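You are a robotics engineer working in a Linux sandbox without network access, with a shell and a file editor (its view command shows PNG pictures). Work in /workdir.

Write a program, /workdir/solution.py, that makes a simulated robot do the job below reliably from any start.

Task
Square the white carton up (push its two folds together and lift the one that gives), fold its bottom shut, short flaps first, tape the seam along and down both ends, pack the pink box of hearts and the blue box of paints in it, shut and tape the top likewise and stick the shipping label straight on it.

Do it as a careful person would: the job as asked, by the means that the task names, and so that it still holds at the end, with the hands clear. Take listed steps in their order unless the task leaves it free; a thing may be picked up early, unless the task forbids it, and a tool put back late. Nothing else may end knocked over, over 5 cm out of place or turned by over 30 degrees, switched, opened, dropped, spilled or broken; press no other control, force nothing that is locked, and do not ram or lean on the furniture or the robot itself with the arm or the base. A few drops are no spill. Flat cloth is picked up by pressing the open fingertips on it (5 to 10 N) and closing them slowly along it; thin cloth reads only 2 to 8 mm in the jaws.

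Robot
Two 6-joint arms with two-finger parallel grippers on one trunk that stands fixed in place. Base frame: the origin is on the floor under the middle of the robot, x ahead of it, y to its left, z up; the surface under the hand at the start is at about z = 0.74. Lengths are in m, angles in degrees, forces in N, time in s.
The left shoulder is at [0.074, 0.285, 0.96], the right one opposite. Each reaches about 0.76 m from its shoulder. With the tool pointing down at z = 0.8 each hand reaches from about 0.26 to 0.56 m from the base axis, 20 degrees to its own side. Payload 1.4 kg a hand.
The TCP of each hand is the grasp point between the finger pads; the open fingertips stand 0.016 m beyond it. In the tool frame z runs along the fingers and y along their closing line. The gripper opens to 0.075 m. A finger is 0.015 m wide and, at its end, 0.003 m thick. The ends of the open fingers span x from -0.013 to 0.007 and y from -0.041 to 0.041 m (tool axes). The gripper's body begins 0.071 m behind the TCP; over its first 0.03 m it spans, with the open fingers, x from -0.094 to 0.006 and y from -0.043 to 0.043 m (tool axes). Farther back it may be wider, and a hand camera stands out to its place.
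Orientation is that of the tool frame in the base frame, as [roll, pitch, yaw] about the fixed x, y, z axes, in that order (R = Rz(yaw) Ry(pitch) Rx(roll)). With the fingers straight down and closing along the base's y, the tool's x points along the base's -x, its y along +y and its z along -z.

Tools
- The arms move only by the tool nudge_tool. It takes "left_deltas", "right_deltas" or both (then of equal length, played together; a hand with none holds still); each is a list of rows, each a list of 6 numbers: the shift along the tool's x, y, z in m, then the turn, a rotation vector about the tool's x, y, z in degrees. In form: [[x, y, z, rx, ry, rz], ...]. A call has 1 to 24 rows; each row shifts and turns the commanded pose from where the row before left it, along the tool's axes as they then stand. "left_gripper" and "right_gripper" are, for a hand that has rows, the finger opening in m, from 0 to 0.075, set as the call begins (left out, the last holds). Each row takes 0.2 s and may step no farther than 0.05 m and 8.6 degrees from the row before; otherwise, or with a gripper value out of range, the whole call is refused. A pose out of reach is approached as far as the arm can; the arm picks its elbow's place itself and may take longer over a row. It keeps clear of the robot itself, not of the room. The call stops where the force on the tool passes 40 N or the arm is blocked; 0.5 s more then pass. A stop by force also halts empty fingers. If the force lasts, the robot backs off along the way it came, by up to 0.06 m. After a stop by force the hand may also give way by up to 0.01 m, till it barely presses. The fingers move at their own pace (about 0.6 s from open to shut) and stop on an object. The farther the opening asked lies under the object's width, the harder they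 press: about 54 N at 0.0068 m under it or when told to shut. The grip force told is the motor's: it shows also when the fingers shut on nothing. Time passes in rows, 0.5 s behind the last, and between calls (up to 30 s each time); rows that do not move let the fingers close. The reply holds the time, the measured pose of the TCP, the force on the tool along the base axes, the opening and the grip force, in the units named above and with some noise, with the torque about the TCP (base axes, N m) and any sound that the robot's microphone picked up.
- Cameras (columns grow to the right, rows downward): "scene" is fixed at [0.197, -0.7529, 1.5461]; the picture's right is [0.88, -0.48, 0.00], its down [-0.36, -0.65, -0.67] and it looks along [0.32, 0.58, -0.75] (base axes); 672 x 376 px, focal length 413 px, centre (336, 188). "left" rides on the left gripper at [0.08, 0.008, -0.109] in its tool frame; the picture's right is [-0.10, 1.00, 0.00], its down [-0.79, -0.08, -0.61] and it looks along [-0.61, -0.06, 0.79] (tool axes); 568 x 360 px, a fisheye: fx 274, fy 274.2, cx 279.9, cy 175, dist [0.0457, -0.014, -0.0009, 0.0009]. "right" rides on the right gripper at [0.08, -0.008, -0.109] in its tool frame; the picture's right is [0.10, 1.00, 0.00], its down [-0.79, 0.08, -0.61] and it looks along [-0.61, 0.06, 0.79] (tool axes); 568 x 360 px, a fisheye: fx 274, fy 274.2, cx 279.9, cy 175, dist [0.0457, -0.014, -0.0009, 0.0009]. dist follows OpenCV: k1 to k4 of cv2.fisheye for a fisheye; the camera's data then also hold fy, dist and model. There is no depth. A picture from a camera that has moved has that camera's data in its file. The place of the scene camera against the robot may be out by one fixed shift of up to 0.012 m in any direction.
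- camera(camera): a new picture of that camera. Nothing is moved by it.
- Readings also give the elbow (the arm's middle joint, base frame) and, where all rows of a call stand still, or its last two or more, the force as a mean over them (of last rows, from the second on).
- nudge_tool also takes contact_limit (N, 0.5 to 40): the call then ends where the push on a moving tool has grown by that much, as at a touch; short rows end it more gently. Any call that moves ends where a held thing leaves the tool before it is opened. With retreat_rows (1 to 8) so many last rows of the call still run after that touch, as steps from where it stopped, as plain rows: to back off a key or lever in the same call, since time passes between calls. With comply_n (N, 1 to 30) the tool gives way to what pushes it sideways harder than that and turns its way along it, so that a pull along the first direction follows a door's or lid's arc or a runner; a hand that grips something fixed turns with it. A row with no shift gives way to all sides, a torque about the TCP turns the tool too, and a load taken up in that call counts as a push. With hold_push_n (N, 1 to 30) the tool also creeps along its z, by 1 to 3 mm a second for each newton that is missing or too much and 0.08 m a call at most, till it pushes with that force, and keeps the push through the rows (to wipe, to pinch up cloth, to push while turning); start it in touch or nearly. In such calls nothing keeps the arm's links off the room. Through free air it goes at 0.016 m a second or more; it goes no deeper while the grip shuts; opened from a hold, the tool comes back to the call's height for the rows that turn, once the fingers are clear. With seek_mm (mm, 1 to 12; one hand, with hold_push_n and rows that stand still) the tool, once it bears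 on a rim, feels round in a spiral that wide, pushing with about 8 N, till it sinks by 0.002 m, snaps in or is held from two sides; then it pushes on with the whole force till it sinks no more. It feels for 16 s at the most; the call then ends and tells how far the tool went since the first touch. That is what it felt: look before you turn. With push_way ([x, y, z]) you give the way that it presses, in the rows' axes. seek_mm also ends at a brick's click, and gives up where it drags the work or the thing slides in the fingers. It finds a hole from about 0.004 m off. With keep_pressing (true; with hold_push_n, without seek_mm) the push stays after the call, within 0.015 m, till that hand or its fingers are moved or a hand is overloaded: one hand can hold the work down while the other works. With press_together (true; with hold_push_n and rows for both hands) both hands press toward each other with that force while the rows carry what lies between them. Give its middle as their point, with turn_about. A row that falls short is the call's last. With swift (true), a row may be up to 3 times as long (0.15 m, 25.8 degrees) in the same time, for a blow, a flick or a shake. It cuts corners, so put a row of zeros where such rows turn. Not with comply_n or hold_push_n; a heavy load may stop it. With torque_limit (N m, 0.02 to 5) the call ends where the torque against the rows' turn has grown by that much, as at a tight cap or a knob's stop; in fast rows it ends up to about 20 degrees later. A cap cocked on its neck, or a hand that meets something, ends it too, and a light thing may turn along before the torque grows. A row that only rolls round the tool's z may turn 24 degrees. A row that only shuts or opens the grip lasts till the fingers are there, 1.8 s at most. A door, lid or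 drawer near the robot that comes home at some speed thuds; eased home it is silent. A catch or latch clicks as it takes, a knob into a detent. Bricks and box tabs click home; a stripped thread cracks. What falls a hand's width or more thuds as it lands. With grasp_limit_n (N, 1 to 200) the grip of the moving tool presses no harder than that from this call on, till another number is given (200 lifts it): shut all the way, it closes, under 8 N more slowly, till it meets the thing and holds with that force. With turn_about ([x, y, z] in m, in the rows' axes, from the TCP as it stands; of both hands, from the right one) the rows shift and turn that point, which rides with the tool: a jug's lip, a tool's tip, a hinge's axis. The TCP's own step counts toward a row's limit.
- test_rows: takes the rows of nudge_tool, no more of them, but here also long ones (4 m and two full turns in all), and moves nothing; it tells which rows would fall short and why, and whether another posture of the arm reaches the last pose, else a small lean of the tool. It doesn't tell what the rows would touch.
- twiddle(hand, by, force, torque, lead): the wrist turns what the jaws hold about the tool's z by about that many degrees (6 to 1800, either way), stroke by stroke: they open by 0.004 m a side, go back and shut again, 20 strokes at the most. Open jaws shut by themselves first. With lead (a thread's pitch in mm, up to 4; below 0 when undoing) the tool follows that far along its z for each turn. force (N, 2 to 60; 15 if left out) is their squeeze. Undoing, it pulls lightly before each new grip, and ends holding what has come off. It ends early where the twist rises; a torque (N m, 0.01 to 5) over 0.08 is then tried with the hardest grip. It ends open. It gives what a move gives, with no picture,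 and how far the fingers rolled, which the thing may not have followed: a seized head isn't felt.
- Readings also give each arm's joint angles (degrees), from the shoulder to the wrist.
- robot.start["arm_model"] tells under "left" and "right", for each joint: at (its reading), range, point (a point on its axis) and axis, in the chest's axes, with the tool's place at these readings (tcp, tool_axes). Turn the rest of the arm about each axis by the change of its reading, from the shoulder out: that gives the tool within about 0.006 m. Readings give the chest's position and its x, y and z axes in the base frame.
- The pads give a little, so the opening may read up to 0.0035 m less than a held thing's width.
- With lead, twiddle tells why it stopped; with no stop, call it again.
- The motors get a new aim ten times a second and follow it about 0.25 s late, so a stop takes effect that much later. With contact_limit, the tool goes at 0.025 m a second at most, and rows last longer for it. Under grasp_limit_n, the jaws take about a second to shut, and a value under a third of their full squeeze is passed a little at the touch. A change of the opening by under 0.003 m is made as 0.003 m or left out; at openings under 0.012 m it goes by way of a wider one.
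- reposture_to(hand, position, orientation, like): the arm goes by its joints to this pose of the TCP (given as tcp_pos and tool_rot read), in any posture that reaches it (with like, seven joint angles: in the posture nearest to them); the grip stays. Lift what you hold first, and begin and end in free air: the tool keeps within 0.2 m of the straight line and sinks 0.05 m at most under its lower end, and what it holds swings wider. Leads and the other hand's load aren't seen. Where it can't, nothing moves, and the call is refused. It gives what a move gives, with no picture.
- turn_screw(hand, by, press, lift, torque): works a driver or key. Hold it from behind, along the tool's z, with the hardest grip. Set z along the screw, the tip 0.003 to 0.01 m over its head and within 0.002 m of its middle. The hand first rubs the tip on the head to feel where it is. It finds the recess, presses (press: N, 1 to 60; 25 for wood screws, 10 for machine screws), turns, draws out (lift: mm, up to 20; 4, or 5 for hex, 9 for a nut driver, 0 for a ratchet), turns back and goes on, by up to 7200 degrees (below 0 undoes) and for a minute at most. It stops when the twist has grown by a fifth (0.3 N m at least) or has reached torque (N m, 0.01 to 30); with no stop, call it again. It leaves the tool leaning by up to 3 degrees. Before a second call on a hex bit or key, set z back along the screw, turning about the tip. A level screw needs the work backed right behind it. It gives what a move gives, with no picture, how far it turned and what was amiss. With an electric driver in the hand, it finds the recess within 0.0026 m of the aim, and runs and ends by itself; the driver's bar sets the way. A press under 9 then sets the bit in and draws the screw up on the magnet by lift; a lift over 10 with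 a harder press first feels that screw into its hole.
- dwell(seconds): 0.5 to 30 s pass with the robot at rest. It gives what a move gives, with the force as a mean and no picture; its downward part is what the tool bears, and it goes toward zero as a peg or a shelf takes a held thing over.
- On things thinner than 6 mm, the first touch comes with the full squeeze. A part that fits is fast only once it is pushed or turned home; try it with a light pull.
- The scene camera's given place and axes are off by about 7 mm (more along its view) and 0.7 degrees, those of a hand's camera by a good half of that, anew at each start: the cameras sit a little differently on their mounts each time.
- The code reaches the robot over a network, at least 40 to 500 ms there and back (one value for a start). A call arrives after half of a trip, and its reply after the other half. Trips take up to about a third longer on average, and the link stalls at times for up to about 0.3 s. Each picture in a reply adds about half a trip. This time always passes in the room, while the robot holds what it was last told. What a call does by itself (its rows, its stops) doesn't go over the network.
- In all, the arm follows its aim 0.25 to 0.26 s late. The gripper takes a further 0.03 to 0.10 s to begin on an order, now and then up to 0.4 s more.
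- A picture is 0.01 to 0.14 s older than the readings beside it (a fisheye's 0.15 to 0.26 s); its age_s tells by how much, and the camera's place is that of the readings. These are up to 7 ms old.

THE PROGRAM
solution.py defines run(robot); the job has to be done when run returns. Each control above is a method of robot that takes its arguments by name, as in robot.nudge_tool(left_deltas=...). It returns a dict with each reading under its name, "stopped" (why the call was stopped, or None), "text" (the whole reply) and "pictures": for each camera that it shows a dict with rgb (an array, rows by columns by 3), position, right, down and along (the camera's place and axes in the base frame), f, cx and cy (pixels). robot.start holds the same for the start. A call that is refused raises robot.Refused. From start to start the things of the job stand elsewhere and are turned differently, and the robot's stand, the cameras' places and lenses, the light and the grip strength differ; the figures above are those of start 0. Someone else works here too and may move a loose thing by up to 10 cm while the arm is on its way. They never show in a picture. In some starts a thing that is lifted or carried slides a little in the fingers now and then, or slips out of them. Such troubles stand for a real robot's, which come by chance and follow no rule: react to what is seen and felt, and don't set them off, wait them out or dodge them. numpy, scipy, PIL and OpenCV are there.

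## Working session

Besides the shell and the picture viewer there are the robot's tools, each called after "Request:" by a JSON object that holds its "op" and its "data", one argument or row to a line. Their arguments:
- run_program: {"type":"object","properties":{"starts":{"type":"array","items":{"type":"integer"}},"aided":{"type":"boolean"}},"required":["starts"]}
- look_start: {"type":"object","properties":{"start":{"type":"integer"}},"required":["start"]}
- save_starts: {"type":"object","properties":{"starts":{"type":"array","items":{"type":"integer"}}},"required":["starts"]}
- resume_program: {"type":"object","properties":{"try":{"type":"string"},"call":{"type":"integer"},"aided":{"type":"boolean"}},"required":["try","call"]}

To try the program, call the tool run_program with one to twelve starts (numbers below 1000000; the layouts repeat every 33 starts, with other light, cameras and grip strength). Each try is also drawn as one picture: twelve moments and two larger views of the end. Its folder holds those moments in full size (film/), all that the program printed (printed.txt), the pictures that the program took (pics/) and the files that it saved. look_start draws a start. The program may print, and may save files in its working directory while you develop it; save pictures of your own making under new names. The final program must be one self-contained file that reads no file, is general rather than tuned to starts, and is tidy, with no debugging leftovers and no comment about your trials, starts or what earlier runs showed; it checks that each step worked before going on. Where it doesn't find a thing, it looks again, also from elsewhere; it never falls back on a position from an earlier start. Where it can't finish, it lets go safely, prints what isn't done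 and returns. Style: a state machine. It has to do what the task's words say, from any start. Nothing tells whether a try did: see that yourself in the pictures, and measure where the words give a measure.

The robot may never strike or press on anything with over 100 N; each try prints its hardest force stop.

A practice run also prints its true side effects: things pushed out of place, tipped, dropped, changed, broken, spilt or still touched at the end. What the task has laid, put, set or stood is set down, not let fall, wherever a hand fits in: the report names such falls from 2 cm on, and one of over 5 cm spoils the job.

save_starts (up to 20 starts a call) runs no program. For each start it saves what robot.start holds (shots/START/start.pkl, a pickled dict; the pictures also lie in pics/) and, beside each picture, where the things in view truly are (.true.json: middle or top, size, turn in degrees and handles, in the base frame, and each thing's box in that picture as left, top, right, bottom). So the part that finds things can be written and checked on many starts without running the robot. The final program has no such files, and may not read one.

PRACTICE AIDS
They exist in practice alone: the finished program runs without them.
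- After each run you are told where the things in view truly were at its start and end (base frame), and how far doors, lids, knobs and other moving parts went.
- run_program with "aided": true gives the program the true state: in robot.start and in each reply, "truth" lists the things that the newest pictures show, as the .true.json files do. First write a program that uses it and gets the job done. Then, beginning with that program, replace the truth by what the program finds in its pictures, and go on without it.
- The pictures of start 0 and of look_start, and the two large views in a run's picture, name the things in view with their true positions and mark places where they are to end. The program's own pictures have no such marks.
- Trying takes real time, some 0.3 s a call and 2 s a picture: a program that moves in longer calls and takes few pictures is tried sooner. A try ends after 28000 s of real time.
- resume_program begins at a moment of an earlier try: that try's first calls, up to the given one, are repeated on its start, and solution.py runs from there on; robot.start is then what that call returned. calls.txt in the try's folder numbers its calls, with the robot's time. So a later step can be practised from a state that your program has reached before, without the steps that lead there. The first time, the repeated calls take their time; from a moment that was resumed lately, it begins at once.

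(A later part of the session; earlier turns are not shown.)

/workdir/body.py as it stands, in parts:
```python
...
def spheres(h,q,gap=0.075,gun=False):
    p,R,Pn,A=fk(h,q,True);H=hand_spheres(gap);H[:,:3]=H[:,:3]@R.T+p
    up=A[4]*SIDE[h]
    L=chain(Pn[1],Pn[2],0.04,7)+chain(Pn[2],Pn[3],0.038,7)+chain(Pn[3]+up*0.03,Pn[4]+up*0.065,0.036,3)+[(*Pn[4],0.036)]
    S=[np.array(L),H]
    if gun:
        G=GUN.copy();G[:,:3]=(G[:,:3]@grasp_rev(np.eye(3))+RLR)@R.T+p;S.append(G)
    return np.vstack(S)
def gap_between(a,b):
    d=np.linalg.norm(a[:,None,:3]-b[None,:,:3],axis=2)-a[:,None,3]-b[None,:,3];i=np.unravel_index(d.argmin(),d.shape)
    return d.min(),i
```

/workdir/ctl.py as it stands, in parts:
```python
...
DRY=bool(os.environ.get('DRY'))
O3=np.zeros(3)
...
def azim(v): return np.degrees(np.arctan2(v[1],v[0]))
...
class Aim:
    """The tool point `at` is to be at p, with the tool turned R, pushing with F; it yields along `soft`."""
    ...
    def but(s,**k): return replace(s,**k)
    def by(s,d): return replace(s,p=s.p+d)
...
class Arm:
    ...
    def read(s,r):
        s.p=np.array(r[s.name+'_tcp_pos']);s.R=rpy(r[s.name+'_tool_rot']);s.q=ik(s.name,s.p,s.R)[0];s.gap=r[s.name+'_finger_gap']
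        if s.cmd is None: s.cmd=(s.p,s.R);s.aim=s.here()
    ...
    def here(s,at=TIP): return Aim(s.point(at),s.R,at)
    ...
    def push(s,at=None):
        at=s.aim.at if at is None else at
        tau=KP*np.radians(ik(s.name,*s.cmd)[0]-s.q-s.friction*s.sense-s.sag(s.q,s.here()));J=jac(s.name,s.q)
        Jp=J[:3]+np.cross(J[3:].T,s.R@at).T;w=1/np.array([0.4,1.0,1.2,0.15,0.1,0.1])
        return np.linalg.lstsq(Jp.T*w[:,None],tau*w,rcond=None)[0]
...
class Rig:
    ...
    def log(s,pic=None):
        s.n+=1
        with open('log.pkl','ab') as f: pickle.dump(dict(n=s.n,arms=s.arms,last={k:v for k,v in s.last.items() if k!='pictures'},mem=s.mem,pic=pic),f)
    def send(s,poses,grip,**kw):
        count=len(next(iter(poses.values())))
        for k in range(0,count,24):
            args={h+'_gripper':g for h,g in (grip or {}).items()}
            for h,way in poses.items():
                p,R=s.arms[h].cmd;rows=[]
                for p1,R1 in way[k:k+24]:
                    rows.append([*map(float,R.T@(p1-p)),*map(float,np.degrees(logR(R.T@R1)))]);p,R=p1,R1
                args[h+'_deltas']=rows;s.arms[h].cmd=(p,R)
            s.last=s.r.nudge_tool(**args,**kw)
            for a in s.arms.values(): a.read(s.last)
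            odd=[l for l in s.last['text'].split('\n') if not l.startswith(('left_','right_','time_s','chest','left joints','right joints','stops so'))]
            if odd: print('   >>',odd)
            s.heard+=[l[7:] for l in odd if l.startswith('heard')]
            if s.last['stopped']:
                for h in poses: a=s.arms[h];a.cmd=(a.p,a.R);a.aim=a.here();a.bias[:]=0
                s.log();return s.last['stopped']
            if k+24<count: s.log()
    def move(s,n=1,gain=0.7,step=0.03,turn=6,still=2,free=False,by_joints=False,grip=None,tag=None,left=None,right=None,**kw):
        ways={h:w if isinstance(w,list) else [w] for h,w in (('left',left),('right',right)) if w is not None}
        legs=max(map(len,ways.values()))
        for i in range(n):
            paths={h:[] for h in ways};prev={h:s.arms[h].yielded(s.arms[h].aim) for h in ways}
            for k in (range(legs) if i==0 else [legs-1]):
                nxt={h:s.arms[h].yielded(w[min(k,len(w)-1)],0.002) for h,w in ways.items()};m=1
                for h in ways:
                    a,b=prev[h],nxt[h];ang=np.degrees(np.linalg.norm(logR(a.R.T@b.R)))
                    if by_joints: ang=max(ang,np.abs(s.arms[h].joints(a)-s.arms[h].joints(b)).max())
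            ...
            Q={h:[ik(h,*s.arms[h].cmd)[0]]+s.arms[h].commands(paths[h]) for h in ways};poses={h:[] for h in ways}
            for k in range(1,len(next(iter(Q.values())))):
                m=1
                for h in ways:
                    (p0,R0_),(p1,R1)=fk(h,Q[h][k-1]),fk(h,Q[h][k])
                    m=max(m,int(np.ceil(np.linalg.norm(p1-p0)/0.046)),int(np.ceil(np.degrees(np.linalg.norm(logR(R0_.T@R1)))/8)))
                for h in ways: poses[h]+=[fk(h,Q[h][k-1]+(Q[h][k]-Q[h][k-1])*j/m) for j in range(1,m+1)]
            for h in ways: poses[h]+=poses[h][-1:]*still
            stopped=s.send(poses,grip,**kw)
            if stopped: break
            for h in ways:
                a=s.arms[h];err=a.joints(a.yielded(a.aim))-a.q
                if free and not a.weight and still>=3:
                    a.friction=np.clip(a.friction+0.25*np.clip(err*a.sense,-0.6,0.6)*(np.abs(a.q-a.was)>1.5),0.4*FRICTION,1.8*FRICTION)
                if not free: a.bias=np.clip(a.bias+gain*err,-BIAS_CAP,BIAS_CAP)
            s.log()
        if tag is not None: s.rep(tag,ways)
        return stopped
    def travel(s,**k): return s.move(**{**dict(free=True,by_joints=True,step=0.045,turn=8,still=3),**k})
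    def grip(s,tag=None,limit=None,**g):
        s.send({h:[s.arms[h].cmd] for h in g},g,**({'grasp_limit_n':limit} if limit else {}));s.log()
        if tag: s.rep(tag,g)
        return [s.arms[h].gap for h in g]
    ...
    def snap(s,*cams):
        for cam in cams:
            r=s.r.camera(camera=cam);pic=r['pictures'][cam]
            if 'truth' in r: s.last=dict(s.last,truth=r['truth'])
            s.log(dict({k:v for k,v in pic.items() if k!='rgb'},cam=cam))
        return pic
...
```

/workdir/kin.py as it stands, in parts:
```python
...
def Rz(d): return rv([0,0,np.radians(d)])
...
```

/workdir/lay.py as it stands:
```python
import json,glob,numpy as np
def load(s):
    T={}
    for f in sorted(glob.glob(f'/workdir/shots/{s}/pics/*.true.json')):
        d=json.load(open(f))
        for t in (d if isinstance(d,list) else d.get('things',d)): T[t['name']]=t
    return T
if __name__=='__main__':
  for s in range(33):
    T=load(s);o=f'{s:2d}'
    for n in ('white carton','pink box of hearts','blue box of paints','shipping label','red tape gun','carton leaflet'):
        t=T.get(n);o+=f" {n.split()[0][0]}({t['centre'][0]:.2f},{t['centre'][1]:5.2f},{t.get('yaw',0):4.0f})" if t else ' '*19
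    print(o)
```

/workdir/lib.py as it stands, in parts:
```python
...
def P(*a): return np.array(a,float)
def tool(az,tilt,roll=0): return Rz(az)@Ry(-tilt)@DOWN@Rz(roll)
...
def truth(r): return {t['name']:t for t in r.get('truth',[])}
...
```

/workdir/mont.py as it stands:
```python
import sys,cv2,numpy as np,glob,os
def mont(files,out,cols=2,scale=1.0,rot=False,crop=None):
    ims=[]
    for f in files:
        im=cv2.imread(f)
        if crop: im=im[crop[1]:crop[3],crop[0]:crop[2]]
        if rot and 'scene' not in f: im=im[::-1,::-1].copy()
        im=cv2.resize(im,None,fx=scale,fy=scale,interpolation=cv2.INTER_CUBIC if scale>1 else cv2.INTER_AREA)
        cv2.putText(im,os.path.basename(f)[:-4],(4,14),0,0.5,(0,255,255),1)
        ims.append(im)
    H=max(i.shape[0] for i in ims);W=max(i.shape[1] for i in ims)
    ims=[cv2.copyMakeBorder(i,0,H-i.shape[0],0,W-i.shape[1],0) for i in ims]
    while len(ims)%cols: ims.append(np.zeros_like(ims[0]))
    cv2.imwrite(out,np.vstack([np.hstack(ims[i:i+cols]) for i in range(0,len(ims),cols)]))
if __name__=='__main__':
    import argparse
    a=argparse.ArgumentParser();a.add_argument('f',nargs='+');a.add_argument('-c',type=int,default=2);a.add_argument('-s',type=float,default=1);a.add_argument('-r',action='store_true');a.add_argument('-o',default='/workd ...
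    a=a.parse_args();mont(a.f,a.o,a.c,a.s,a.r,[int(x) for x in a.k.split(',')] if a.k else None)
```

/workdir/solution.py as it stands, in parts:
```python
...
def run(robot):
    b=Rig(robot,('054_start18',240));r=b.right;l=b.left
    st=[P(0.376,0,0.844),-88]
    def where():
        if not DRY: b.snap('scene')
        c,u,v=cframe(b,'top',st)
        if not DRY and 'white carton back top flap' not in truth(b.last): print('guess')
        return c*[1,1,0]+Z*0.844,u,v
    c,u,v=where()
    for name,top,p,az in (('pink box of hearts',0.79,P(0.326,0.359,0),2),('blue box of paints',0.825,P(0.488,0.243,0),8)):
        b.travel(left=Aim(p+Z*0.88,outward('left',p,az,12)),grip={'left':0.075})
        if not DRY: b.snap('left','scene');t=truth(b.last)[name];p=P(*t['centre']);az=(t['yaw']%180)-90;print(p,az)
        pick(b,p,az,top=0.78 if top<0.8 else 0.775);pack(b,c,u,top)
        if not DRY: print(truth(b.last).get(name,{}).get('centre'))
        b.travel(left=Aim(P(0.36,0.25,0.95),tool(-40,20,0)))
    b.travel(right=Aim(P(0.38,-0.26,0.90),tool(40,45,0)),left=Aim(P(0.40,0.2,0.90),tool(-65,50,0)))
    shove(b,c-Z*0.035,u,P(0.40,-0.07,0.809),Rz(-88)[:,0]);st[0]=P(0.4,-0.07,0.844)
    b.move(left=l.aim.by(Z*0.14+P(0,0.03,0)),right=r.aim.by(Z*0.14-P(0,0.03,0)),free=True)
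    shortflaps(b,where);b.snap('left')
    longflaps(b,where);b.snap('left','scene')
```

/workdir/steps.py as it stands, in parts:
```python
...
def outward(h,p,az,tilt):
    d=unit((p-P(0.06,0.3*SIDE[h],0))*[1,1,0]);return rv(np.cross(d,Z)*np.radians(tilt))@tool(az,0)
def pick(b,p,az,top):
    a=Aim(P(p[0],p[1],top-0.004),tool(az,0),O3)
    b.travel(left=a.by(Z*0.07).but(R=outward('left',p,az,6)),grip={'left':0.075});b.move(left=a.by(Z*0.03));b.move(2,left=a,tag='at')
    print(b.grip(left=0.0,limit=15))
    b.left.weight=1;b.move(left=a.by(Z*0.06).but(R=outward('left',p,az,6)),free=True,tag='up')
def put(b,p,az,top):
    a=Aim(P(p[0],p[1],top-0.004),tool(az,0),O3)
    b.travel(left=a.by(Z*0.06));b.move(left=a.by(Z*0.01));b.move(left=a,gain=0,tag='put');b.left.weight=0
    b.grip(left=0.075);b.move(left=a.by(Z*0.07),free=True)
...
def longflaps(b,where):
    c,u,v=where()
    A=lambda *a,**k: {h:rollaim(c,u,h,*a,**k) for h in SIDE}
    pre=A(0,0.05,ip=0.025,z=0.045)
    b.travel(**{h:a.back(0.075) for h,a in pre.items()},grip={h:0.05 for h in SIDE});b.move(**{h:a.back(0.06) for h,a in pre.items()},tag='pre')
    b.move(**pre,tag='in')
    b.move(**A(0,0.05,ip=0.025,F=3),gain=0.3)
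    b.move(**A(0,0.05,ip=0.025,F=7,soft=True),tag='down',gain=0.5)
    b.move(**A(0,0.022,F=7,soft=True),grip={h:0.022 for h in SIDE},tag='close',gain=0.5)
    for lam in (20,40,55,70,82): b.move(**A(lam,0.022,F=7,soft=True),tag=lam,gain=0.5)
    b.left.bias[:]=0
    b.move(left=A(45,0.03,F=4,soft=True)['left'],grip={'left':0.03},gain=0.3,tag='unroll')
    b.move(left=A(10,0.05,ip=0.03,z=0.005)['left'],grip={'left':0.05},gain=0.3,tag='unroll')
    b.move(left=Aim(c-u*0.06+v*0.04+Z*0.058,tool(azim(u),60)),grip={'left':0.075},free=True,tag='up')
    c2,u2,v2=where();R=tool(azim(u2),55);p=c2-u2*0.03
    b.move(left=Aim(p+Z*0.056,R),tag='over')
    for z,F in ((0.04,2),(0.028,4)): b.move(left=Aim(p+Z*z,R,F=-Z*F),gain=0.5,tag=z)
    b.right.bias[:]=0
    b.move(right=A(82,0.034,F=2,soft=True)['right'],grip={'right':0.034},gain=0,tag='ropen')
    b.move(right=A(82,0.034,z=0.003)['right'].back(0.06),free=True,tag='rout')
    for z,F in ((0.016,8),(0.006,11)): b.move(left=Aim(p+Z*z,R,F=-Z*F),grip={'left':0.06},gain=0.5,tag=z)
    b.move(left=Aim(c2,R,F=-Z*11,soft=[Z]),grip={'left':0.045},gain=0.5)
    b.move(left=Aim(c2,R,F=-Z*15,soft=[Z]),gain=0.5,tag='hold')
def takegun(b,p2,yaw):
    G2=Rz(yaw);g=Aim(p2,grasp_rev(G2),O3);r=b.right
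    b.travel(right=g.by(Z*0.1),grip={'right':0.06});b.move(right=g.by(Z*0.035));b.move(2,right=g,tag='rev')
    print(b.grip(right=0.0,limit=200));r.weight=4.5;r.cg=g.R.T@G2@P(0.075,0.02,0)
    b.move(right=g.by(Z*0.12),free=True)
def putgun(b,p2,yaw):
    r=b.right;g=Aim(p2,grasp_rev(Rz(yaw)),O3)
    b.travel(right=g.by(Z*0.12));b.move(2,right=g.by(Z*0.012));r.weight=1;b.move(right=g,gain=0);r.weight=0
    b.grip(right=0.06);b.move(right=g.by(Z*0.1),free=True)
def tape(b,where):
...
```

```bash
cd /workdir
python3 - <<'E'
s=open('/workdir/ctl.py').read()
s=s.replace("""                for h in poses: a=s.arms[h];a.cmd=(a.p,a.R);a.aim=a.here();a.bias[:]=0
""","""                for a in s.arms.values(): a.cmd=(a.p,a.R)
""")
s=s.replace("""            stopped=s.send(poses,grip,**kw)
            if stopped: break
""","""            stopped=s.send(poses,grip,**kw)
            if stopped:
                goal={h:a.aim for h,a in s.arms.items()}
                for a in s.arms.values(): a.aim=a.here(a.aim.at).but(F=a.aim.F)
                if 'held thing' in stopped and again: return s.move(n-i,gain,step,turn,still,free,by_joints,grip,tag,again=again-1,**goal,**kw)
                for h in ways: s.arms[h].bias[:]=0;s.arms[h].aim=s.arms[h].here()
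                break
""").replace("left=None,right=None,**kw):\n        ways","left=None,right=None,again=2,**kw):\n        ways")
open('/workdir/ctl.py','w').write(s)
s=open('/workdir/steps.py').read()
s=s.replace("for lam in (20,40,55,70,82): b.move(**A(lam,0.022,F=7,soft=True),tag=lam,gain=0.5)","for lam in (20,40,58,76): b.move(**A(lam,0.022,F=7,soft=True),tag=lam,gain=0.4)")
s=s.replace("A(82,0.034","A(76,0.034")
s=s.replace("""    b.move(left=Aim(c-u*0.06+v*0.04+Z*0.058,tool(azim(u),60)),grip={'left':0.075},free=True,tag='up')
    c2,u2,v2=where();R=tool(azim(u2),55);p=c2-u2*0.03
    b.move(left=Aim(p+Z*0.056,R),tag='over')
    for z,F in ((0.04,2),(0.028,4)): b.move(left=Aim(p+Z*z,R,F=-Z*F),gain=0.5,tag=z)
""","""    b.move(left=Aim(c-u*0.06+v*0.04+Z*0.056,tool(azim(u),60,16)),grip={'left':0.075},free=True,tag='up')
    c2,u2,v2=where();R=tool(azim(u2),55);p=c2-u2*0.03
    b.move(left=Aim(p+Z*0.054,R@Rz(16)),gain=0.5,tag='over')
    for z,F,k in ((0.04,2,6),(0.028,4,0)): b.move(left=Aim(p+Z*z,R@Rz(k),F=-Z*F),gain=0.5,tag=z)
""")
a=s.index('def pick');b_=s.index('def put(')
s=s[:a]+'''def pick(b,look,top):
    for attempt in range(3):
        p,az=look();a=Aim(P(p[0],p[1],top-0.004),tool(az,0),O3)
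        b.travel(left=a.by(Z*0.07).but(R=outward('left',p,az,6)),grip={'left':0.075});b.move(left=a.by(Z*0.035))
        if np.linalg.norm((look()[0]-p)[:2])<0.006: break
    b.move(2,left=a,tag='at')
    print(b.grip(left=0.0,limit=15))
    b.left.weight=0.7;b.move(left=a.by(Z*0.06).but(R=outward('left',p,az,6)),free=True,tag='up')
'''+s[b_:]
open('/workdir/steps.py','w').write(s)
s=open('/workdir/solution.py').read()
s=s.replace("""        if not DRY: b.snap('left','scene');t=truth(b.last)[name];p=P(*t['centre']);az=(t['yaw']%180)-90;print(p,az)
        pick(b,p,az,top=""","""        def look():
            if DRY: return p,az
            b.snap('left','scene');t=truth(b.last)[name];print(t['centre']);return P(*t['centre']),(t['yaw']%180)-90
        pick(b,look,top=""")
s=s.replace("    longflaps(b,where);b.snap('left','scene')","""    longflaps(b,where);b.snap('left')
    takegun(b,P(0.36,-0.53,0.769),65);tape(b,where);putgun(b,P(0.36,-0.53,0.769),65)
    b.travel(left=Aim(P(0.40,0.10,0.90),tool(-85,45)),grip={'left':0.075});b.snap('left','scene')""")
open('/workdir/solution.py','w').write(s)
E
python3 - <<'E'
from lib import *
print(tool(-88,55,16)@P(0,0.0375,0))
E
python3 dry.py
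```

```text
[ 0.0362 -0.0047  0.0085]
dry ok
```

```bash
cd /workdir; sed -i "s/tool(azim(u),60,16)/tool(azim(u),60,-16)/; s/R@Rz(16))/R@Rz(-16))/; s/((0.04,2,6),/((0.04,2,-6),/" steps.py; python3 dry.py
```

```text
dry ok
```

Request:
{"op": "resume_program", "data": {
  "try": "054_start18",
  "call": 240,
  "aided": true
}}

```text
start 18: the program ran to its end; ended at 742 s after 164 calls; force stops 0; side effects: none; picture: runs/056_start18/film.png
truly, at the start (base frame, m): white carton middle [0.378, -0.111, 0.742], turned -94.0 degrees; pink box of hearts middle [0.339, 0.121, 0.76], turned 117.0 degrees; white carton inside top [0.334, -0.108, 0.813], turned -94.0 degrees; blue box of paints middle [0.488, 0.243, 0.757], turned -82.0 degrees; shipping label middle [0.629, 0.124, 0.815], turned -79.0 degrees; white carton front bottom flap middle [0.292, -0.105, 0.742], turned to 0.0 degrees (shut 90.0, open 0.0); white carton left bottom flap middle [0.298, -0.076, 0.748], turned to 0.0 degrees (shut 90.0, open 0.0); white carton back bottom flap middle [0.283, -0.245, 0.751], turned to 0.0 degrees (shut 90.0, open 0.0); white carton left wall middle [0.38, -0.081, 0.748], turned to 2.0 degrees (shut 90.0, open 0.0); white carton back wall middle [0.37, -0.25, 0.751], turned to 178.0 degrees (shut 90.0, open 0.0); white carton right bottom flap middle [0.285, -0.275, 0.744], turned to -0.0 degrees (shut 90.0, open 0.0); white carton right wall middle [0.368, -0.281, 0.744], turned to 2.0 degrees (shut 90.0, open 0.0); white carton left top flap middle [0.463, -0.086, 0.748], turned to 0.0 degrees (shut 90.0, open 0.0); white carton front top flap middle [0.465, -0.116, 0.742], turned to 0.0 degrees (shut 90.0, open 0.0); white carton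 back top flap middle [0.456, -0.256, 0.751], turned to 0.0 degrees (shut 90.0, open 0.0); red tape gun middle [0.455, -0.464, 0.769], turned 21.0 degrees
truly, at the end (base frame, m): white carton middle [0.496, -0.148, 0.792], turned -76.0 degrees; shipping label middle [0.63, 0.123, 0.815], turned -78.0 degrees; white carton back wall middle [0.358, -0.187, 0.792], turned to 91.8 degrees (shut 90.0, open 0.0); white carton back top flap middle [0.393, -0.179, 0.843], turned to 90.3 degrees (shut 90.0, open 0.0); white carton back bottom flap middle [0.393, -0.179, 0.742], turned to 90.0 degrees (shut 90.0, open 0.0); white carton right top flap middle [0.443, -0.232, 0.839], turned to 90.0 degrees (shut 90.0, open 0.0); white carton left top flap middle [0.412, -0.103, 0.839], turned to 90.0 degrees (shut 90.0, open 0.0); white carton right wall middle [0.452, -0.266, 0.792], turned to 88.2 degrees (shut 90.0, open 0.0); white carton front top flap middle [0.462, -0.157, 0.843], turned to 90.3 degrees (shut 90.0, open 0.0); white carton left wall middle [0.402, -0.069, 0.792], turned to 88.2 degrees (shut 90.0, open 0.0); red tape gun middle [0.563, 0.136, 0.768], turned -100.0 degrees; label feeder middle [0.663, 0.13, 0.777], turned -78.0 degrees
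truly, parts that move: white carton front bottom flap turns from 90 (shut) to 0 (open) degrees: 0 at the start, 0 to 90.2 on the way, 90 at the end; white carton left bottom flap turns from 90 (shut) to 0 (open) degrees: 0 at the start, 0 to 89.8 on the way, 89.7 at the end; white carton back bottom flap turns from 90 (shut) to 0 (open) degrees: 0 at the start, 0 to 90 on the way, 90 at the end; white carton left wall turns from 90 (shut) to 0 (open) degrees: 2 at the start, 2 to 88.2 on the way, 88.2 at the end; white carton back wall turns from 90 (shut) to 0 (open) degrees: 178 at the start, 91.8 to 178 on the way, 91.8 at the end; white carton right bottom flap turns from 90 (shut) to 0 (open) degrees: -0 at the start, -0 to 89.8 on the way, 89.7 at the end; white carton right wall turns from 90 (shut) to 0 (open) degrees: 2 at the start, 2 to 88.2 on the way, 88.2 at the end; white carton left top flap turns from 90 (shut) to 0 (open) degrees: 0 at the start, -1.5 to 103 on the way, 90 at the end
|[0.451, -0.082, 0.792] y-88 t90
#389 50 r e[18 4 60] 19d F[3 -9 -34] BW=92 Lb=90 Bt=90 Ft=90 Lt=90 Rt=90 |[0.451, -0.082, 0.792] y-88 t90
   >> ['right hand out of reach, approached as far as the arm can: row 1 (row 1: the arm would meet the other arm; short by 0.005 m and 1.0 degrees)']
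#390 42 r e[21 12 62] 20d F[9 -11 -43] BW=92 Lb=90 Bt=90 Ft=90 Lt=90 Rt=90 |[0.451, -0.082, 0.792] y-88 t90
   >> ['right hand out of reach, approached as far as the arm can: row 1 (row 1: the arm would meet the other arm; short by 0.029 m and 3.0 degrees)', 'heard: rip']
#391 34 r e[24 17 63] 25d F[15 -12 -52] BW=92 Lb=90 Bt=90 Ft=90 Lt=90 Rt=90 |[0.451, -0.082, 0.792] y-88 t90
   >> ['right hand out of reach, approached as far as the arm can: row 1 (row 1: the arm would meet the other arm; short by 0.014 m and 2.0 degrees)']
#392 26 r e[24 17 63] 33d F[22 -15 -61] BW=92 Lb=90 Bt=90 Ft=90 Lt=90 Rt=90 |[0.451, -0.082, 0.792] y-88 t90
   >> ['right hand out of reach, approached as far as the arm can: row 1 (row 1: the arm would meet the other arm; short by 0.015 m and 5.0 degrees)']
#393 off r e[25 0 -55] 33d F[19 -15 -57] BW=92 Lb=90 Bt=90 Ft=90 Lt=90 Rt=90 |[0.451, -0.082, 0.792] y-88 t90
   >> ['right hand out of reach, approached as far as the arm can: row 1 (row 1: the arm would meet the other arm; short by 0.011 m and 4.0 degrees)']
   >> ['right hand out of reach, approached as far as the arm can: row 1 (row 1: the arm would meet the other arm; short by 0.009 m and 4.0 degrees)']
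   >> ['right hand out of reach, approached as far as the arm can: row 1 (row 1: the arm would meet the other arm; short by 0.008 m and 4.0 degrees)']
   >> ['right hand out of reach, approached as far as the arm can: row 1 (row 1: the arm would meet the other arm; short by 0.014 m and 3.0 degrees)']
   >> ['right hand out of reach, approached as far as the arm can: row 2 (row 2: joint 5 at its end (1 is at the shoulder); short by 0.009 m and 3.0 degrees)', 'the right forearm leant on something, up to 11 N']
   >> ['right hand out of reach, approached as far as the arm can: row 1 (row 1: the arm would meet the other arm; short by 0.024 m and 3.0 degrees)', 'the right forearm leant on something, up to 7 N', 'heard: rip']
   >> ['the right forearm leant on something, up to 5 N', 'heard: snap']
   >> ['left hand out of reach, approached as far as the arm can: row 14 (row 14: the arm would meet the other arm; short by 0.004 m and 1.0 degrees)', 'the left forearm leant on something, up to 6 N']
```

```bash
cd /workdir; ./pr | sed 's/BW=9[0-9] //; s/[BFLR]b=90 //g' | grep -v "near\|far" | head -75; ./lp 6 -c 3 -s 0.8
```

```text
[0.326, 0.359, 0.76]
[0.341, 0.289, 0.76]
[0.341, 0.289, 0.76]
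[0.341, 0.289, 0.76]
#256 at l e[4 0 1] 1d F[0 0 -1] |[0.447, 0.006, 0.792] y-88 t90
[0.056]
#258 up l e[-4 0 -2] 1d F[0 0 1] |[0.447, 0.006, 0.792] y-88 t90
#260 over l e[-6 3 1] 1d F[1 -1 -2] Lt=4 |[0.448, -0.033, 0.792] y-85 t90
#262 in l e[2 -3 -1] 1d F[0 0 0] Lt=-2 |[0.441, -0.004, 0.792] y-89 t90
#263 down l e[1 0 19] 1d F[1 0 -7] Lt=-2 |[0.441, -0.004, 0.793] y-89 t90
#266 out l e[-2 -1 0] 1d F[1 0 -1] |[0.441, -0.004, 0.792] y-89 t90
[0.375, 0.031, 0.767]
[0.488, 0.243, 0.757]
[0.488, 0.243, 0.757]
#276 at l e[2 -1 2] 1d F[0 0 -1] |[0.441, -0.004, 0.792] y-89 t90
[0.0483]
#278 up l e[0 -1 1] 1d F[-1 0 0] |[0.441, -0.004, 0.792] y-89 t90
#280 over l e[-4 -2 -2] 1d F[1 0 -1] |[0.441, -0.004, 0.792] y-89 t90
#282 in l e[2 0 1] 1d F[0 0 0] |[0.441, -0.004, 0.792] y-89 t90
#283 down l e[-2 3 2] 1d F[1 0 -1] |[0.441, -0.004, 0.793] y-89 t90
#286 out l e[-3 -1 0] 1d F[1 0 -1] |[0.441, -0.004, 0.792] y-89 t90
[0.369, 0.032, 0.805]
#292 drag l e[-3 0 1] 1d F[0 -5 0] r e[2 1 2] 1d F[0 5 1] |[0.446, -0.066, 0.792] y-87 t90
[0.0026]
#300 pinch r e[0 0 0] 1d F[0 0 -4] |[0.446, -0.067, 0.792] y-88 t90
#308 stop l e[-4 6 -2] 2d F[0 -1 0] Lt=54 |[0.448, -0.07, 0.792] y-88 t90
#315 off l e[-2 -4 5] 1d F[0 1 1] r e[0 0 0] 0d F[0 0 0] Lt=54 Rt=61 |[0.448, -0.07, 0.792] y-88 t90
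#319 pre l e[-3 0 -1] 1d F[0 0 0] r e[0 0 0] 0d F[0 0 0] Lt=54 Rt=61 |[0.448, -0.07, 0.792] y-88 t90
#320 in l e[0 -3 2] 0d F[0 2 1] r e[0 0 1] 1d F[0 0 1] Lt=54 Rt=61 |[0.448, -0.07, 0.792] y-88 t90
#322 down l e[0 -1 -3] 1d F[0 1 -7] r e[-5 -1 -4] 2d F[1 1 -8] Lt=103 Rt=108 |[0.448, -0.07, 0.792] y-88 t90
#323 close l e[-1 -3 -3] 1d F[0 2 -7] r e[-1 0 -4] 1d F[1 0 -7] Bt=5 Lt=103 Rt=109 |[0.448, -0.07, 0.792] y-89 t90
#324 20 l e[2 -1 -5] 1d F[0 1 -8] r e[0 2 -4] 2d F[1 1 -10] Bt=9 Ft=13 Lt=103 Rt=106 |[0.449, -0.068, 0.792] y-88 t90
#325 40 l e[3 2 -6] 1d F[0 0 -7] r e[-1 4 -3] 2d F[1 0 -9] Bt=24 Ft=28 Lt=103 Rt=101 |[0.449, -0.065, 0.792] y-86 t90
#326 58 l e[2 2 -6] 1d F[1 -1 -9] r e[1 5 -2] 2d F[1 -3 -7] Bt=38 Ft=42 Lt=100 Rt=99 |[0.449, -0.065, 0.792] y-86 t90
#327 76 l e[0 0 -6] 0d F[0 0 -8] r e[2 5 -1] 2d F[1 -5 -6] Bt=51 Ft=55 Lt=97 Rt=97 |[0.449, -0.065, 0.792] y-86 t90
#328 unroll l e[5 0 -6] 1d F[-1 0 -4] Bt=51 Ft=26 Lt=101 Rt=97 |[0.449, -0.065, 0.792] y-86 t90
#329 unroll l e[-2 -2 4] 1d F[0 1 0] Bt=52 Ft=24 Lt=86 Rt=97 |[0.449, -0.065, 0.792] y-86 t90
#330 up l e[-1 -1 -1] 0d F[0 1 1] Bt=52 Ft=24 Lt=86 Rt=97 |[0.449, -0.065, 0.792] y-86 t90
#332 over l e[14 2 4] 3d F[-2 0 0] Bt=52 Ft=32 Lt=87 Rt=98 |[0.449, -0.065, 0.792] y-86 t90
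#333 0.04 l e[8 0 3] 2d F[-3 1 -1] Bt=52 Ft=41 Lt=88 Rt=98 |[0.449, -0.065, 0.792] y-86 t90
#334 0.028 l e[7 0 5] 2d F[-3 0 -3] Bt=52 Ft=46 Lt=88 Rt=98 |[0.449, -0.065, 0.792] y-86 t90
#335 ropen r e[2 4 0] 2d F[-1 -1 -5] Bt=52 Ft=46 Lt=88 Rt=96 |[0.449, -0.065, 0.792] y-86 t90
#336 rout r e[0 0 0] 0d F[0 0 0] Bt=52 Ft=46 Lt=88 Rt=88 |[0.447, -0.07, 0.792] y-86 t90
#337 0.016 l e[1 -5 6] 2d F[-2 1 -9] Bt=65 Ft=63 Lt=89 Rt=89 |[0.447, -0.07, 0.792] y-86 t90
#338 0.006 l e[-9 -3 -4] 2d F[-2 3 -10] Bt=87 Ft=90 Lt=90 Rt=90 |[0.447, -0.07, 0.792] y-86 t90
#340 hold l e[-5 2 0] 1d F[-1 2 -14] Bt=90 Ft=90 Lt=90 Rt=90 |[0.447, -0.07, 0.792] y-86 t90
#346 rev r e[0 1 2] 1d F[0 0 -1] Bt=90 Ft=90 Lt=90 Rt=90 |[0.447, -0.07, 0.792] y-86 t90
[0.0218]
#353 pre r e[4 -2 6] 1d F[2 1 -1] Bt=90 Ft=90 Lt=90 Rt=90 |[0.447, -0.07, 0.792] y-86 t90
 >> ['heard: rip, snap, rip']
#355 touch r e[2 -2 5] 1d F[7 8 -7] Bt=90 Ft=90 Lt=90 Rt=90 |[0.447, -0.07, 0.792] y-86 t90
 >> ['heard: rip']
#356 -0.03 r e[7 -1 6] 2d F[-1 4 -1] Bt=90 Ft=90 Lt=90 Rt=90 |[0.447, -0.07, 0.792] y-86 t90
 >> ['heard: rip']
#357 -0.014 r e[2 -1 2] 1d F[-1 4 0] Bt=90 Ft=90 Lt=90 Rt=90 |[0.447, -0.07, 0.792] y-86 t90
#358 ease r e[-2 -2 -3] 0d F[0 2 0] Bt=90 Ft=90 Lt=90 Rt=90 |[0.447, -0.07, 0.792] y-86 t90
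#359 up r e[7 3 11] 2d F[-2 -1 2] Bt=90 Ft=90 Lt=90 Rt=90 |[0.447, -0.07, 0.792] y-86 t90
#360 over r e[-3 11 -1] 2d F[-3 -2 2] Bt=90 Ft=90 Lt=90 Rt=90 |[0.447, -0.07, 0.792] y-86 t90
 >> ['heard: rip']
#361 on r e[-3 2 -3] 1d F[1 0 -12] Bt=90 Ft=90 Lt=90 Rt=90 |[0.447, -0.07, 0.792] y-86 t90
 >> ['heard: rip']
#362 top r e[0 5 -5] 1d F[-1 0 -10] Bt=90 Ft=90 Lt=90 Rt=90 |[0.447, -0.07, 0.792] y-86 t90
 >> ['heard: rip']
#364 away l e[-5 -3 -3] 1d F[1 0 -1] Bt=90 Ft=90 Lt=90 Rt=90 |[0.447, -0.07, 0.792] y-86 t90
 >> ['heard: rip']
#365 0.03 r e[1 16 -2] 3d F[-2 -1 -8] Bt=90 Ft=90 Lt=90 Rt=90 |[0.447, -0.07, 0.792] y-86 t90
 >> ['heard: rip']
#366 -0.005 r e[1 1 1] 0d F[-1 0 -10] Bt=90 Ft=90 Lt=90 Rt=90 |[0.447, -0.07, 0.792] y-86 t90
 >> ['heard: rip']
#367 -0.035 r e[-2 -5 3] 1d F[-1 0 -9] Bt=90 Ft=90 Lt=90 Rt=90 |[0.447, -0.07, 0.792] y-86 t90
 >> ['heard: rip']
#368 -0.06 r e[-1 -7 3] 2d F[-1 0 -9] Bt=90 Ft=90 Lt=90 Rt=90 |[0.447, -0.07, 0.792] y-86 t90
 >> ['heard: rip']
#369 -0.078 r e[-1 1 4] 0d F[0 0 -6] Bt=90 Ft=90 Lt=90 Rt=90 |[0.447, -0.07, 0.792] y-86 t90
#370 -0.086 r e[0 1 3] 1d F[0 0 -5] Bt=90 Ft=90 Lt=90 Rt=90 |[0.447, -0.07, 0.792] y-86 t90
```

View /workdir/v/m.png

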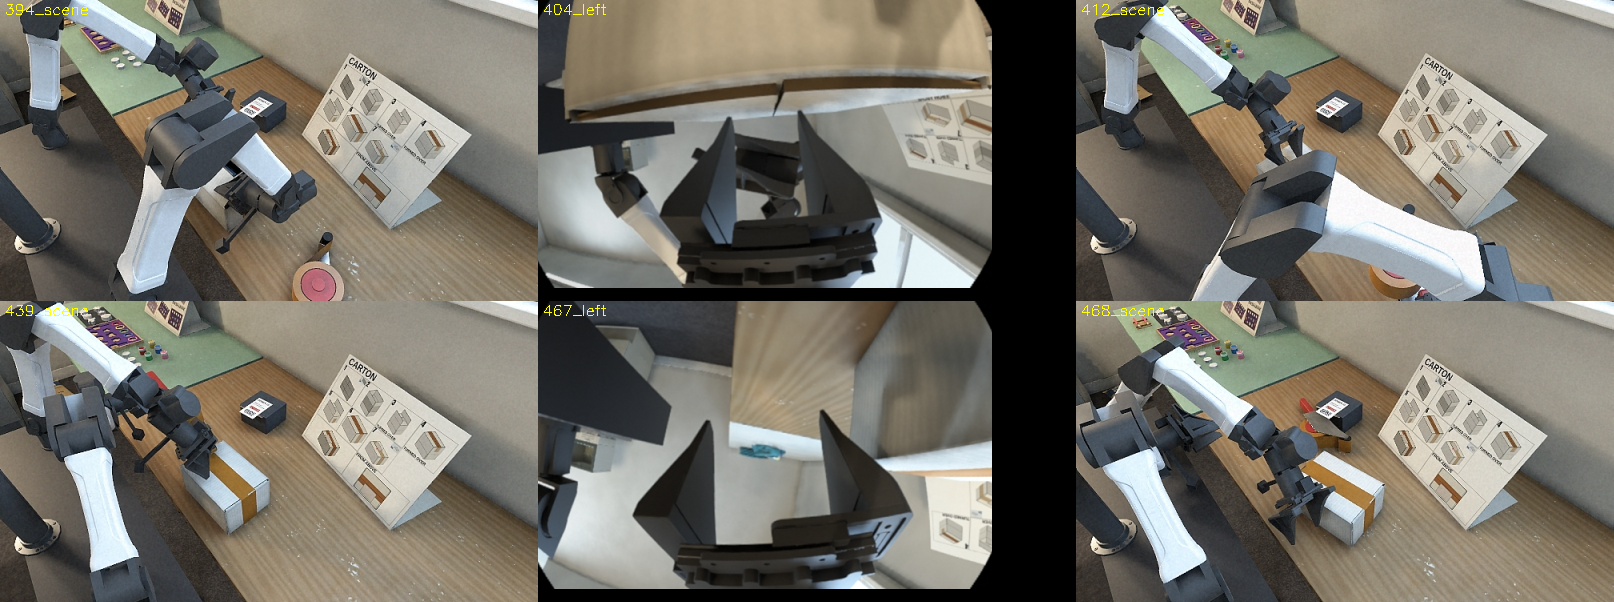

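```bash
cd /workdir; ./pr | sed 's/BW=9[0-9] //; s/[BFLR][bt]=90 //g' | awk '/#370/,/#389/'; ./pr | grep "near\|far" | sed 's/BW=9[0-9] //; s/[BFLR][b]=90 //g'
```

```text
#370 -0.086 r e[0 1 3] 1d F[0 0 -5] |[0.447, -0.07, 0.792] y-86 t90
 >> ['left : row 22 (row 22: the arm would meet the other arm; short by 0.004 m and 0.0 degrees)', 'the left forearm leant on something, up to 10 N']
 >> ['the left forearm leant on something, up to 10 N']
#372 over l e[13 2 38] 8d F[4 -9 -15] |[0.447, -0.07, 0.792] y-86 t90
#374 hold l e[0 23 7] 6d F[4 -10 -28] |[0.447, -0.07, 0.792] y-86 t90
#376 -0.094 r e[0 -1 1] 1d F[0 1 -2] |[0.447, -0.07, 0.792] y-86 t90
#377 -0.1 r e[1 1 2] 1d F[-1 0 -3] |[0.447, -0.07, 0.792] y-86 t90
#378 -0.106 r e[1 0 1] 1d F[-1 1 -3] |[0.447, -0.07, 0.792] y-86 t90
#379 -0.112 r e[0 8 -10] 3d F[0 0 -1] |[0.447, -0.07, 0.792] y-86 t90
 >> ['heard: rip']
#380 -0.005 r e[-11 -27 24] 8d F[0 -2 -2] |[0.451, -0.082, 0.792] y-88 t90
 >> ['heard: snap']
#381 -0.02 r e[-14 -66 38] 13d F[2 -3 -5] |[0.451, -0.082, 0.792] y-88 t90
 >> ['heard: rip']
#382 -0.035 r e[15 -79 50] 6d F[0 -4 -8] |[0.451, -0.082, 0.792] y-88 t90
#383 -0.05 r e[19 -85 57] 8d F[0 -6 -12] |[0.451, -0.082, 0.792] y-88 t90
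 >> ["right : row 1 (row 1: the arm would meet the robot's body; short by 0.019 m and 5.0 degrees)"]
#384 -0.058 r e[19 -85 64] 8d F[0 -7 -15] |[0.451, -0.082, 0.792] y-88 t90
 >> ["right : row 2 (row 2: the arm would meet the robot's body; short by 0.008 m and 3.0 degrees)"]
#385 ease r e[14 2 63] 8d F[-1 -4 -17] |[0.451, -0.082, 0.792] y-88 t90
 >> ['left : row 1 (row 1: the arm would meet the other arm; short by 0.03 m and 5.0 degrees)']
 >> ['left : row 1 (row 1: the arm would meet the other arm; short by 0.018 m and 3.0 degrees)']
#387 away l e[28 -524 -128] 47d F[-14 128 150] |[0.451, -0.082, 0.792] y-88 t90
 >> ['right : row 1 (row 1: the arm would meet the other arm; short by 0.013 m and 3.0 degrees)']
#388 60 r e[14 -2 62] 19d F[1 -7 -28] |[0.451, -0.082, 0.792] y-88 t90
#389 50 r e[18 4 60] 19d F[3 -9 -34] |[0.451, -0.082, 0.792] y-88 t90
#301 nearpre l e[-5 2 -3] 1d F[0 0 0] |[0.446, -0.067, 0.792] y-88 t90
#302 ('near', 37) l e[-2 3 -2] 1d F[1 -4 -2] r e[0 2 0] 1d F[0 3 -3] Lt=40 |[0.448, -0.068, 0.792] y-88 t90
#303 ('near', 75) l e[-3 5 -4] 1d F[0 -2 -4] r e[0 -1 0] 0d F[0 1 -3] Lt=80 |[0.448, -0.068, 0.792] y-88 t90
#304 ('near', 112) l e[-1 5 9] 1d F[3 -2 -10] r e[0 0 0] 1d F[0 0 -3] Lt=103 |[0.448, -0.068, 0.792] y-88 t90
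#305 nearrel l e[-2 1 2] 0d F[0 0 -1] r e[0 0 0] 1d F[0 0 -3] Lt=54 |[0.448, -0.068, 0.792] y-88 t90
#310 farpre r e[-1 -1 -2] 0d F[0 0 1] Lt=54 |[0.448, -0.07, 0.792] y-88 t90
#311 ('far', 37) l e[-2 1 0] 1d F[1 -4 0] r e[-2 0 0] 1d F[0 4 -4] Lt=54 Rt=39 |[0.448, -0.07, 0.792] y-88 t90
#312 ('far', 75) l e[-1 1 0] 0d F[1 -2 0] r e[-3 -2 -2] 1d F[0 1 -4] Lt=54 Rt=82 |[0.448, -0.07, 0.792] y-88 t90
#313 ('far', 112) l e[-1 2 0] 0d F[1 -1 0] r e[-1 -6 3] 1d F[1 -1 -4] Lt=54 Rt=117 |[0.448, -0.07, 0.792] y-88 t90
#314 farrel l e[-1 2 0] 1d F[0 -1 0] r e[0 1 0] 0d F[0 0 1] Lt=54 Rt=61 |[0.448, -0.07, 0.792] y-88 t90
```

```bash
cd /workdir
cat > t1.py <<'E'
from body import *
import pickle
def logs(run):
    f=open(f'runs/{run}/log.pkl','rb');L={}
    while True:
        try: e=pickle.load(f);L[e['n']]=e
        except EOFError: return L
names=['up']*7+['fore']*7+['j5m']*3+['wr']+['fing']*14+['body']*3+['fing']*14+['body']*3+['j6']*3+['arm']*5+['cam']+['gun']*20
if __name__=='__main__':
  for run,ns in (('056_start18',(370,371,372,374,379,383,384)),('050_start18',(163,164,165,166,168,175,178))):
    L=logs(run)
    for n in ns:
        A=L[n]['arms'];l,r=A['left'],A['right']
        sl,sr=spheres('left',l.q,l.gap),spheres('right',r.q,0.02,True);d,(i,j)=gap_between(sl,sr)
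        print(n,l.q.round(),r.q.round(),round(d*1000),names[i],sl[i,:3].round(2),names[j],sr[j,:3].round(2))
E
python3 t1.py; python3 mont.py runs/056_start18/pics/439_scene.png runs/050_start18/pics/2[01]*_scene.png -s 1.3
```

```text
370 [-32. -24. 128.  37.  86.  -5.] [ 76.  59.  75. -39. 165. -67.] 67 up [0.08 0.31 0.96] j6 [0.19 0.22 0.97]
371 [ 53.   5. 112.  12.  97.  24.] [ 76.  59.  75. -39. 165. -67.] 25 cam [0.21 0.02 0.99] fore [0.15 0.04 1.04]
372 [ 52.  17. 108.  13.  98.  35.] [ 76.  59.  74. -39. 165. -68.] 35 up [0.09 0.26 1.04] j5m [0.19 0.23 1.03]
374 [ 52.  22. 110.  15.  98.  35.] [ 76.  59.  74. -39. 165. -67.] 18 fing [ 0.35 -0.03  0.88] gun [0.36 0.01 0.86]
379 [ 52.  22. 110.  15.  98.  36.] [ 77.  65.  62. -34. 166. -65.] 24 up [0.09 0.26 1.04] j5m [0.19 0.25 1.03]
383 [ 53.  24. 109.  11.  98.  36.] [ 74.  56.  94. -57. 159. -77.] 2 fing [ 0.35 -0.05  0.86] gun [ 0.37 -0.04  0.85]
384 [ 53.  24. 109.  11.  98.  36.] [ 74.  56.  94. -57. 159. -77.] 2 fing [ 0.35 -0.05  0.86] gun [ 0.37 -0.04  0.85]
163 [-32. -24. 127.  37.  86.  -5.] [ 74.  59.  59. -23. 164. -69.] 87 up [0.06 0.3  1.  ] j6 [0.21 0.24 1.03]
164 [49. 17. 97. 31. 94. 36.] [ 74.  59.  58. -24. 164. -69.] 35 body [0.36 0.   1.03] gun [0.38 0.09 1.01]
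165 [49. 17. 97. 31. 94. 37.] [ 74.  59.  58. -24. 164. -69.] 35 up [0.11 0.25 1.13] j5m [0.21 0.25 1.1 ]
166 [ 48.  18. 101.  29.  94.  36.] [ 74.  59.  58. -24. 164. -69.] 25 fing [ 0.37 -0.02  0.95] gun [0.37 0.03 0.93]
168 [ 49.  18. 100.  29.  94.  36.] [ 74.  59.  59. -24. 164. -69.] 29 fing [ 0.37 -0.02  0.94] gun [0.37 0.03 0.93]
175 [ 49.  19. 100.  26.  93.  36.] [ 75.  71.  47. -23. 165. -68.] 38 cam [ 0.23 -0.    0.98] fore [0.15 0.04 1.02]
178 [49. 19. 99. 25. 93. 37.] [ 75.  69.  56. -32. 164. -69.] 40 cam [ 0.23 -0.01  0.98] fore [0.15 0.03 1.02]
```

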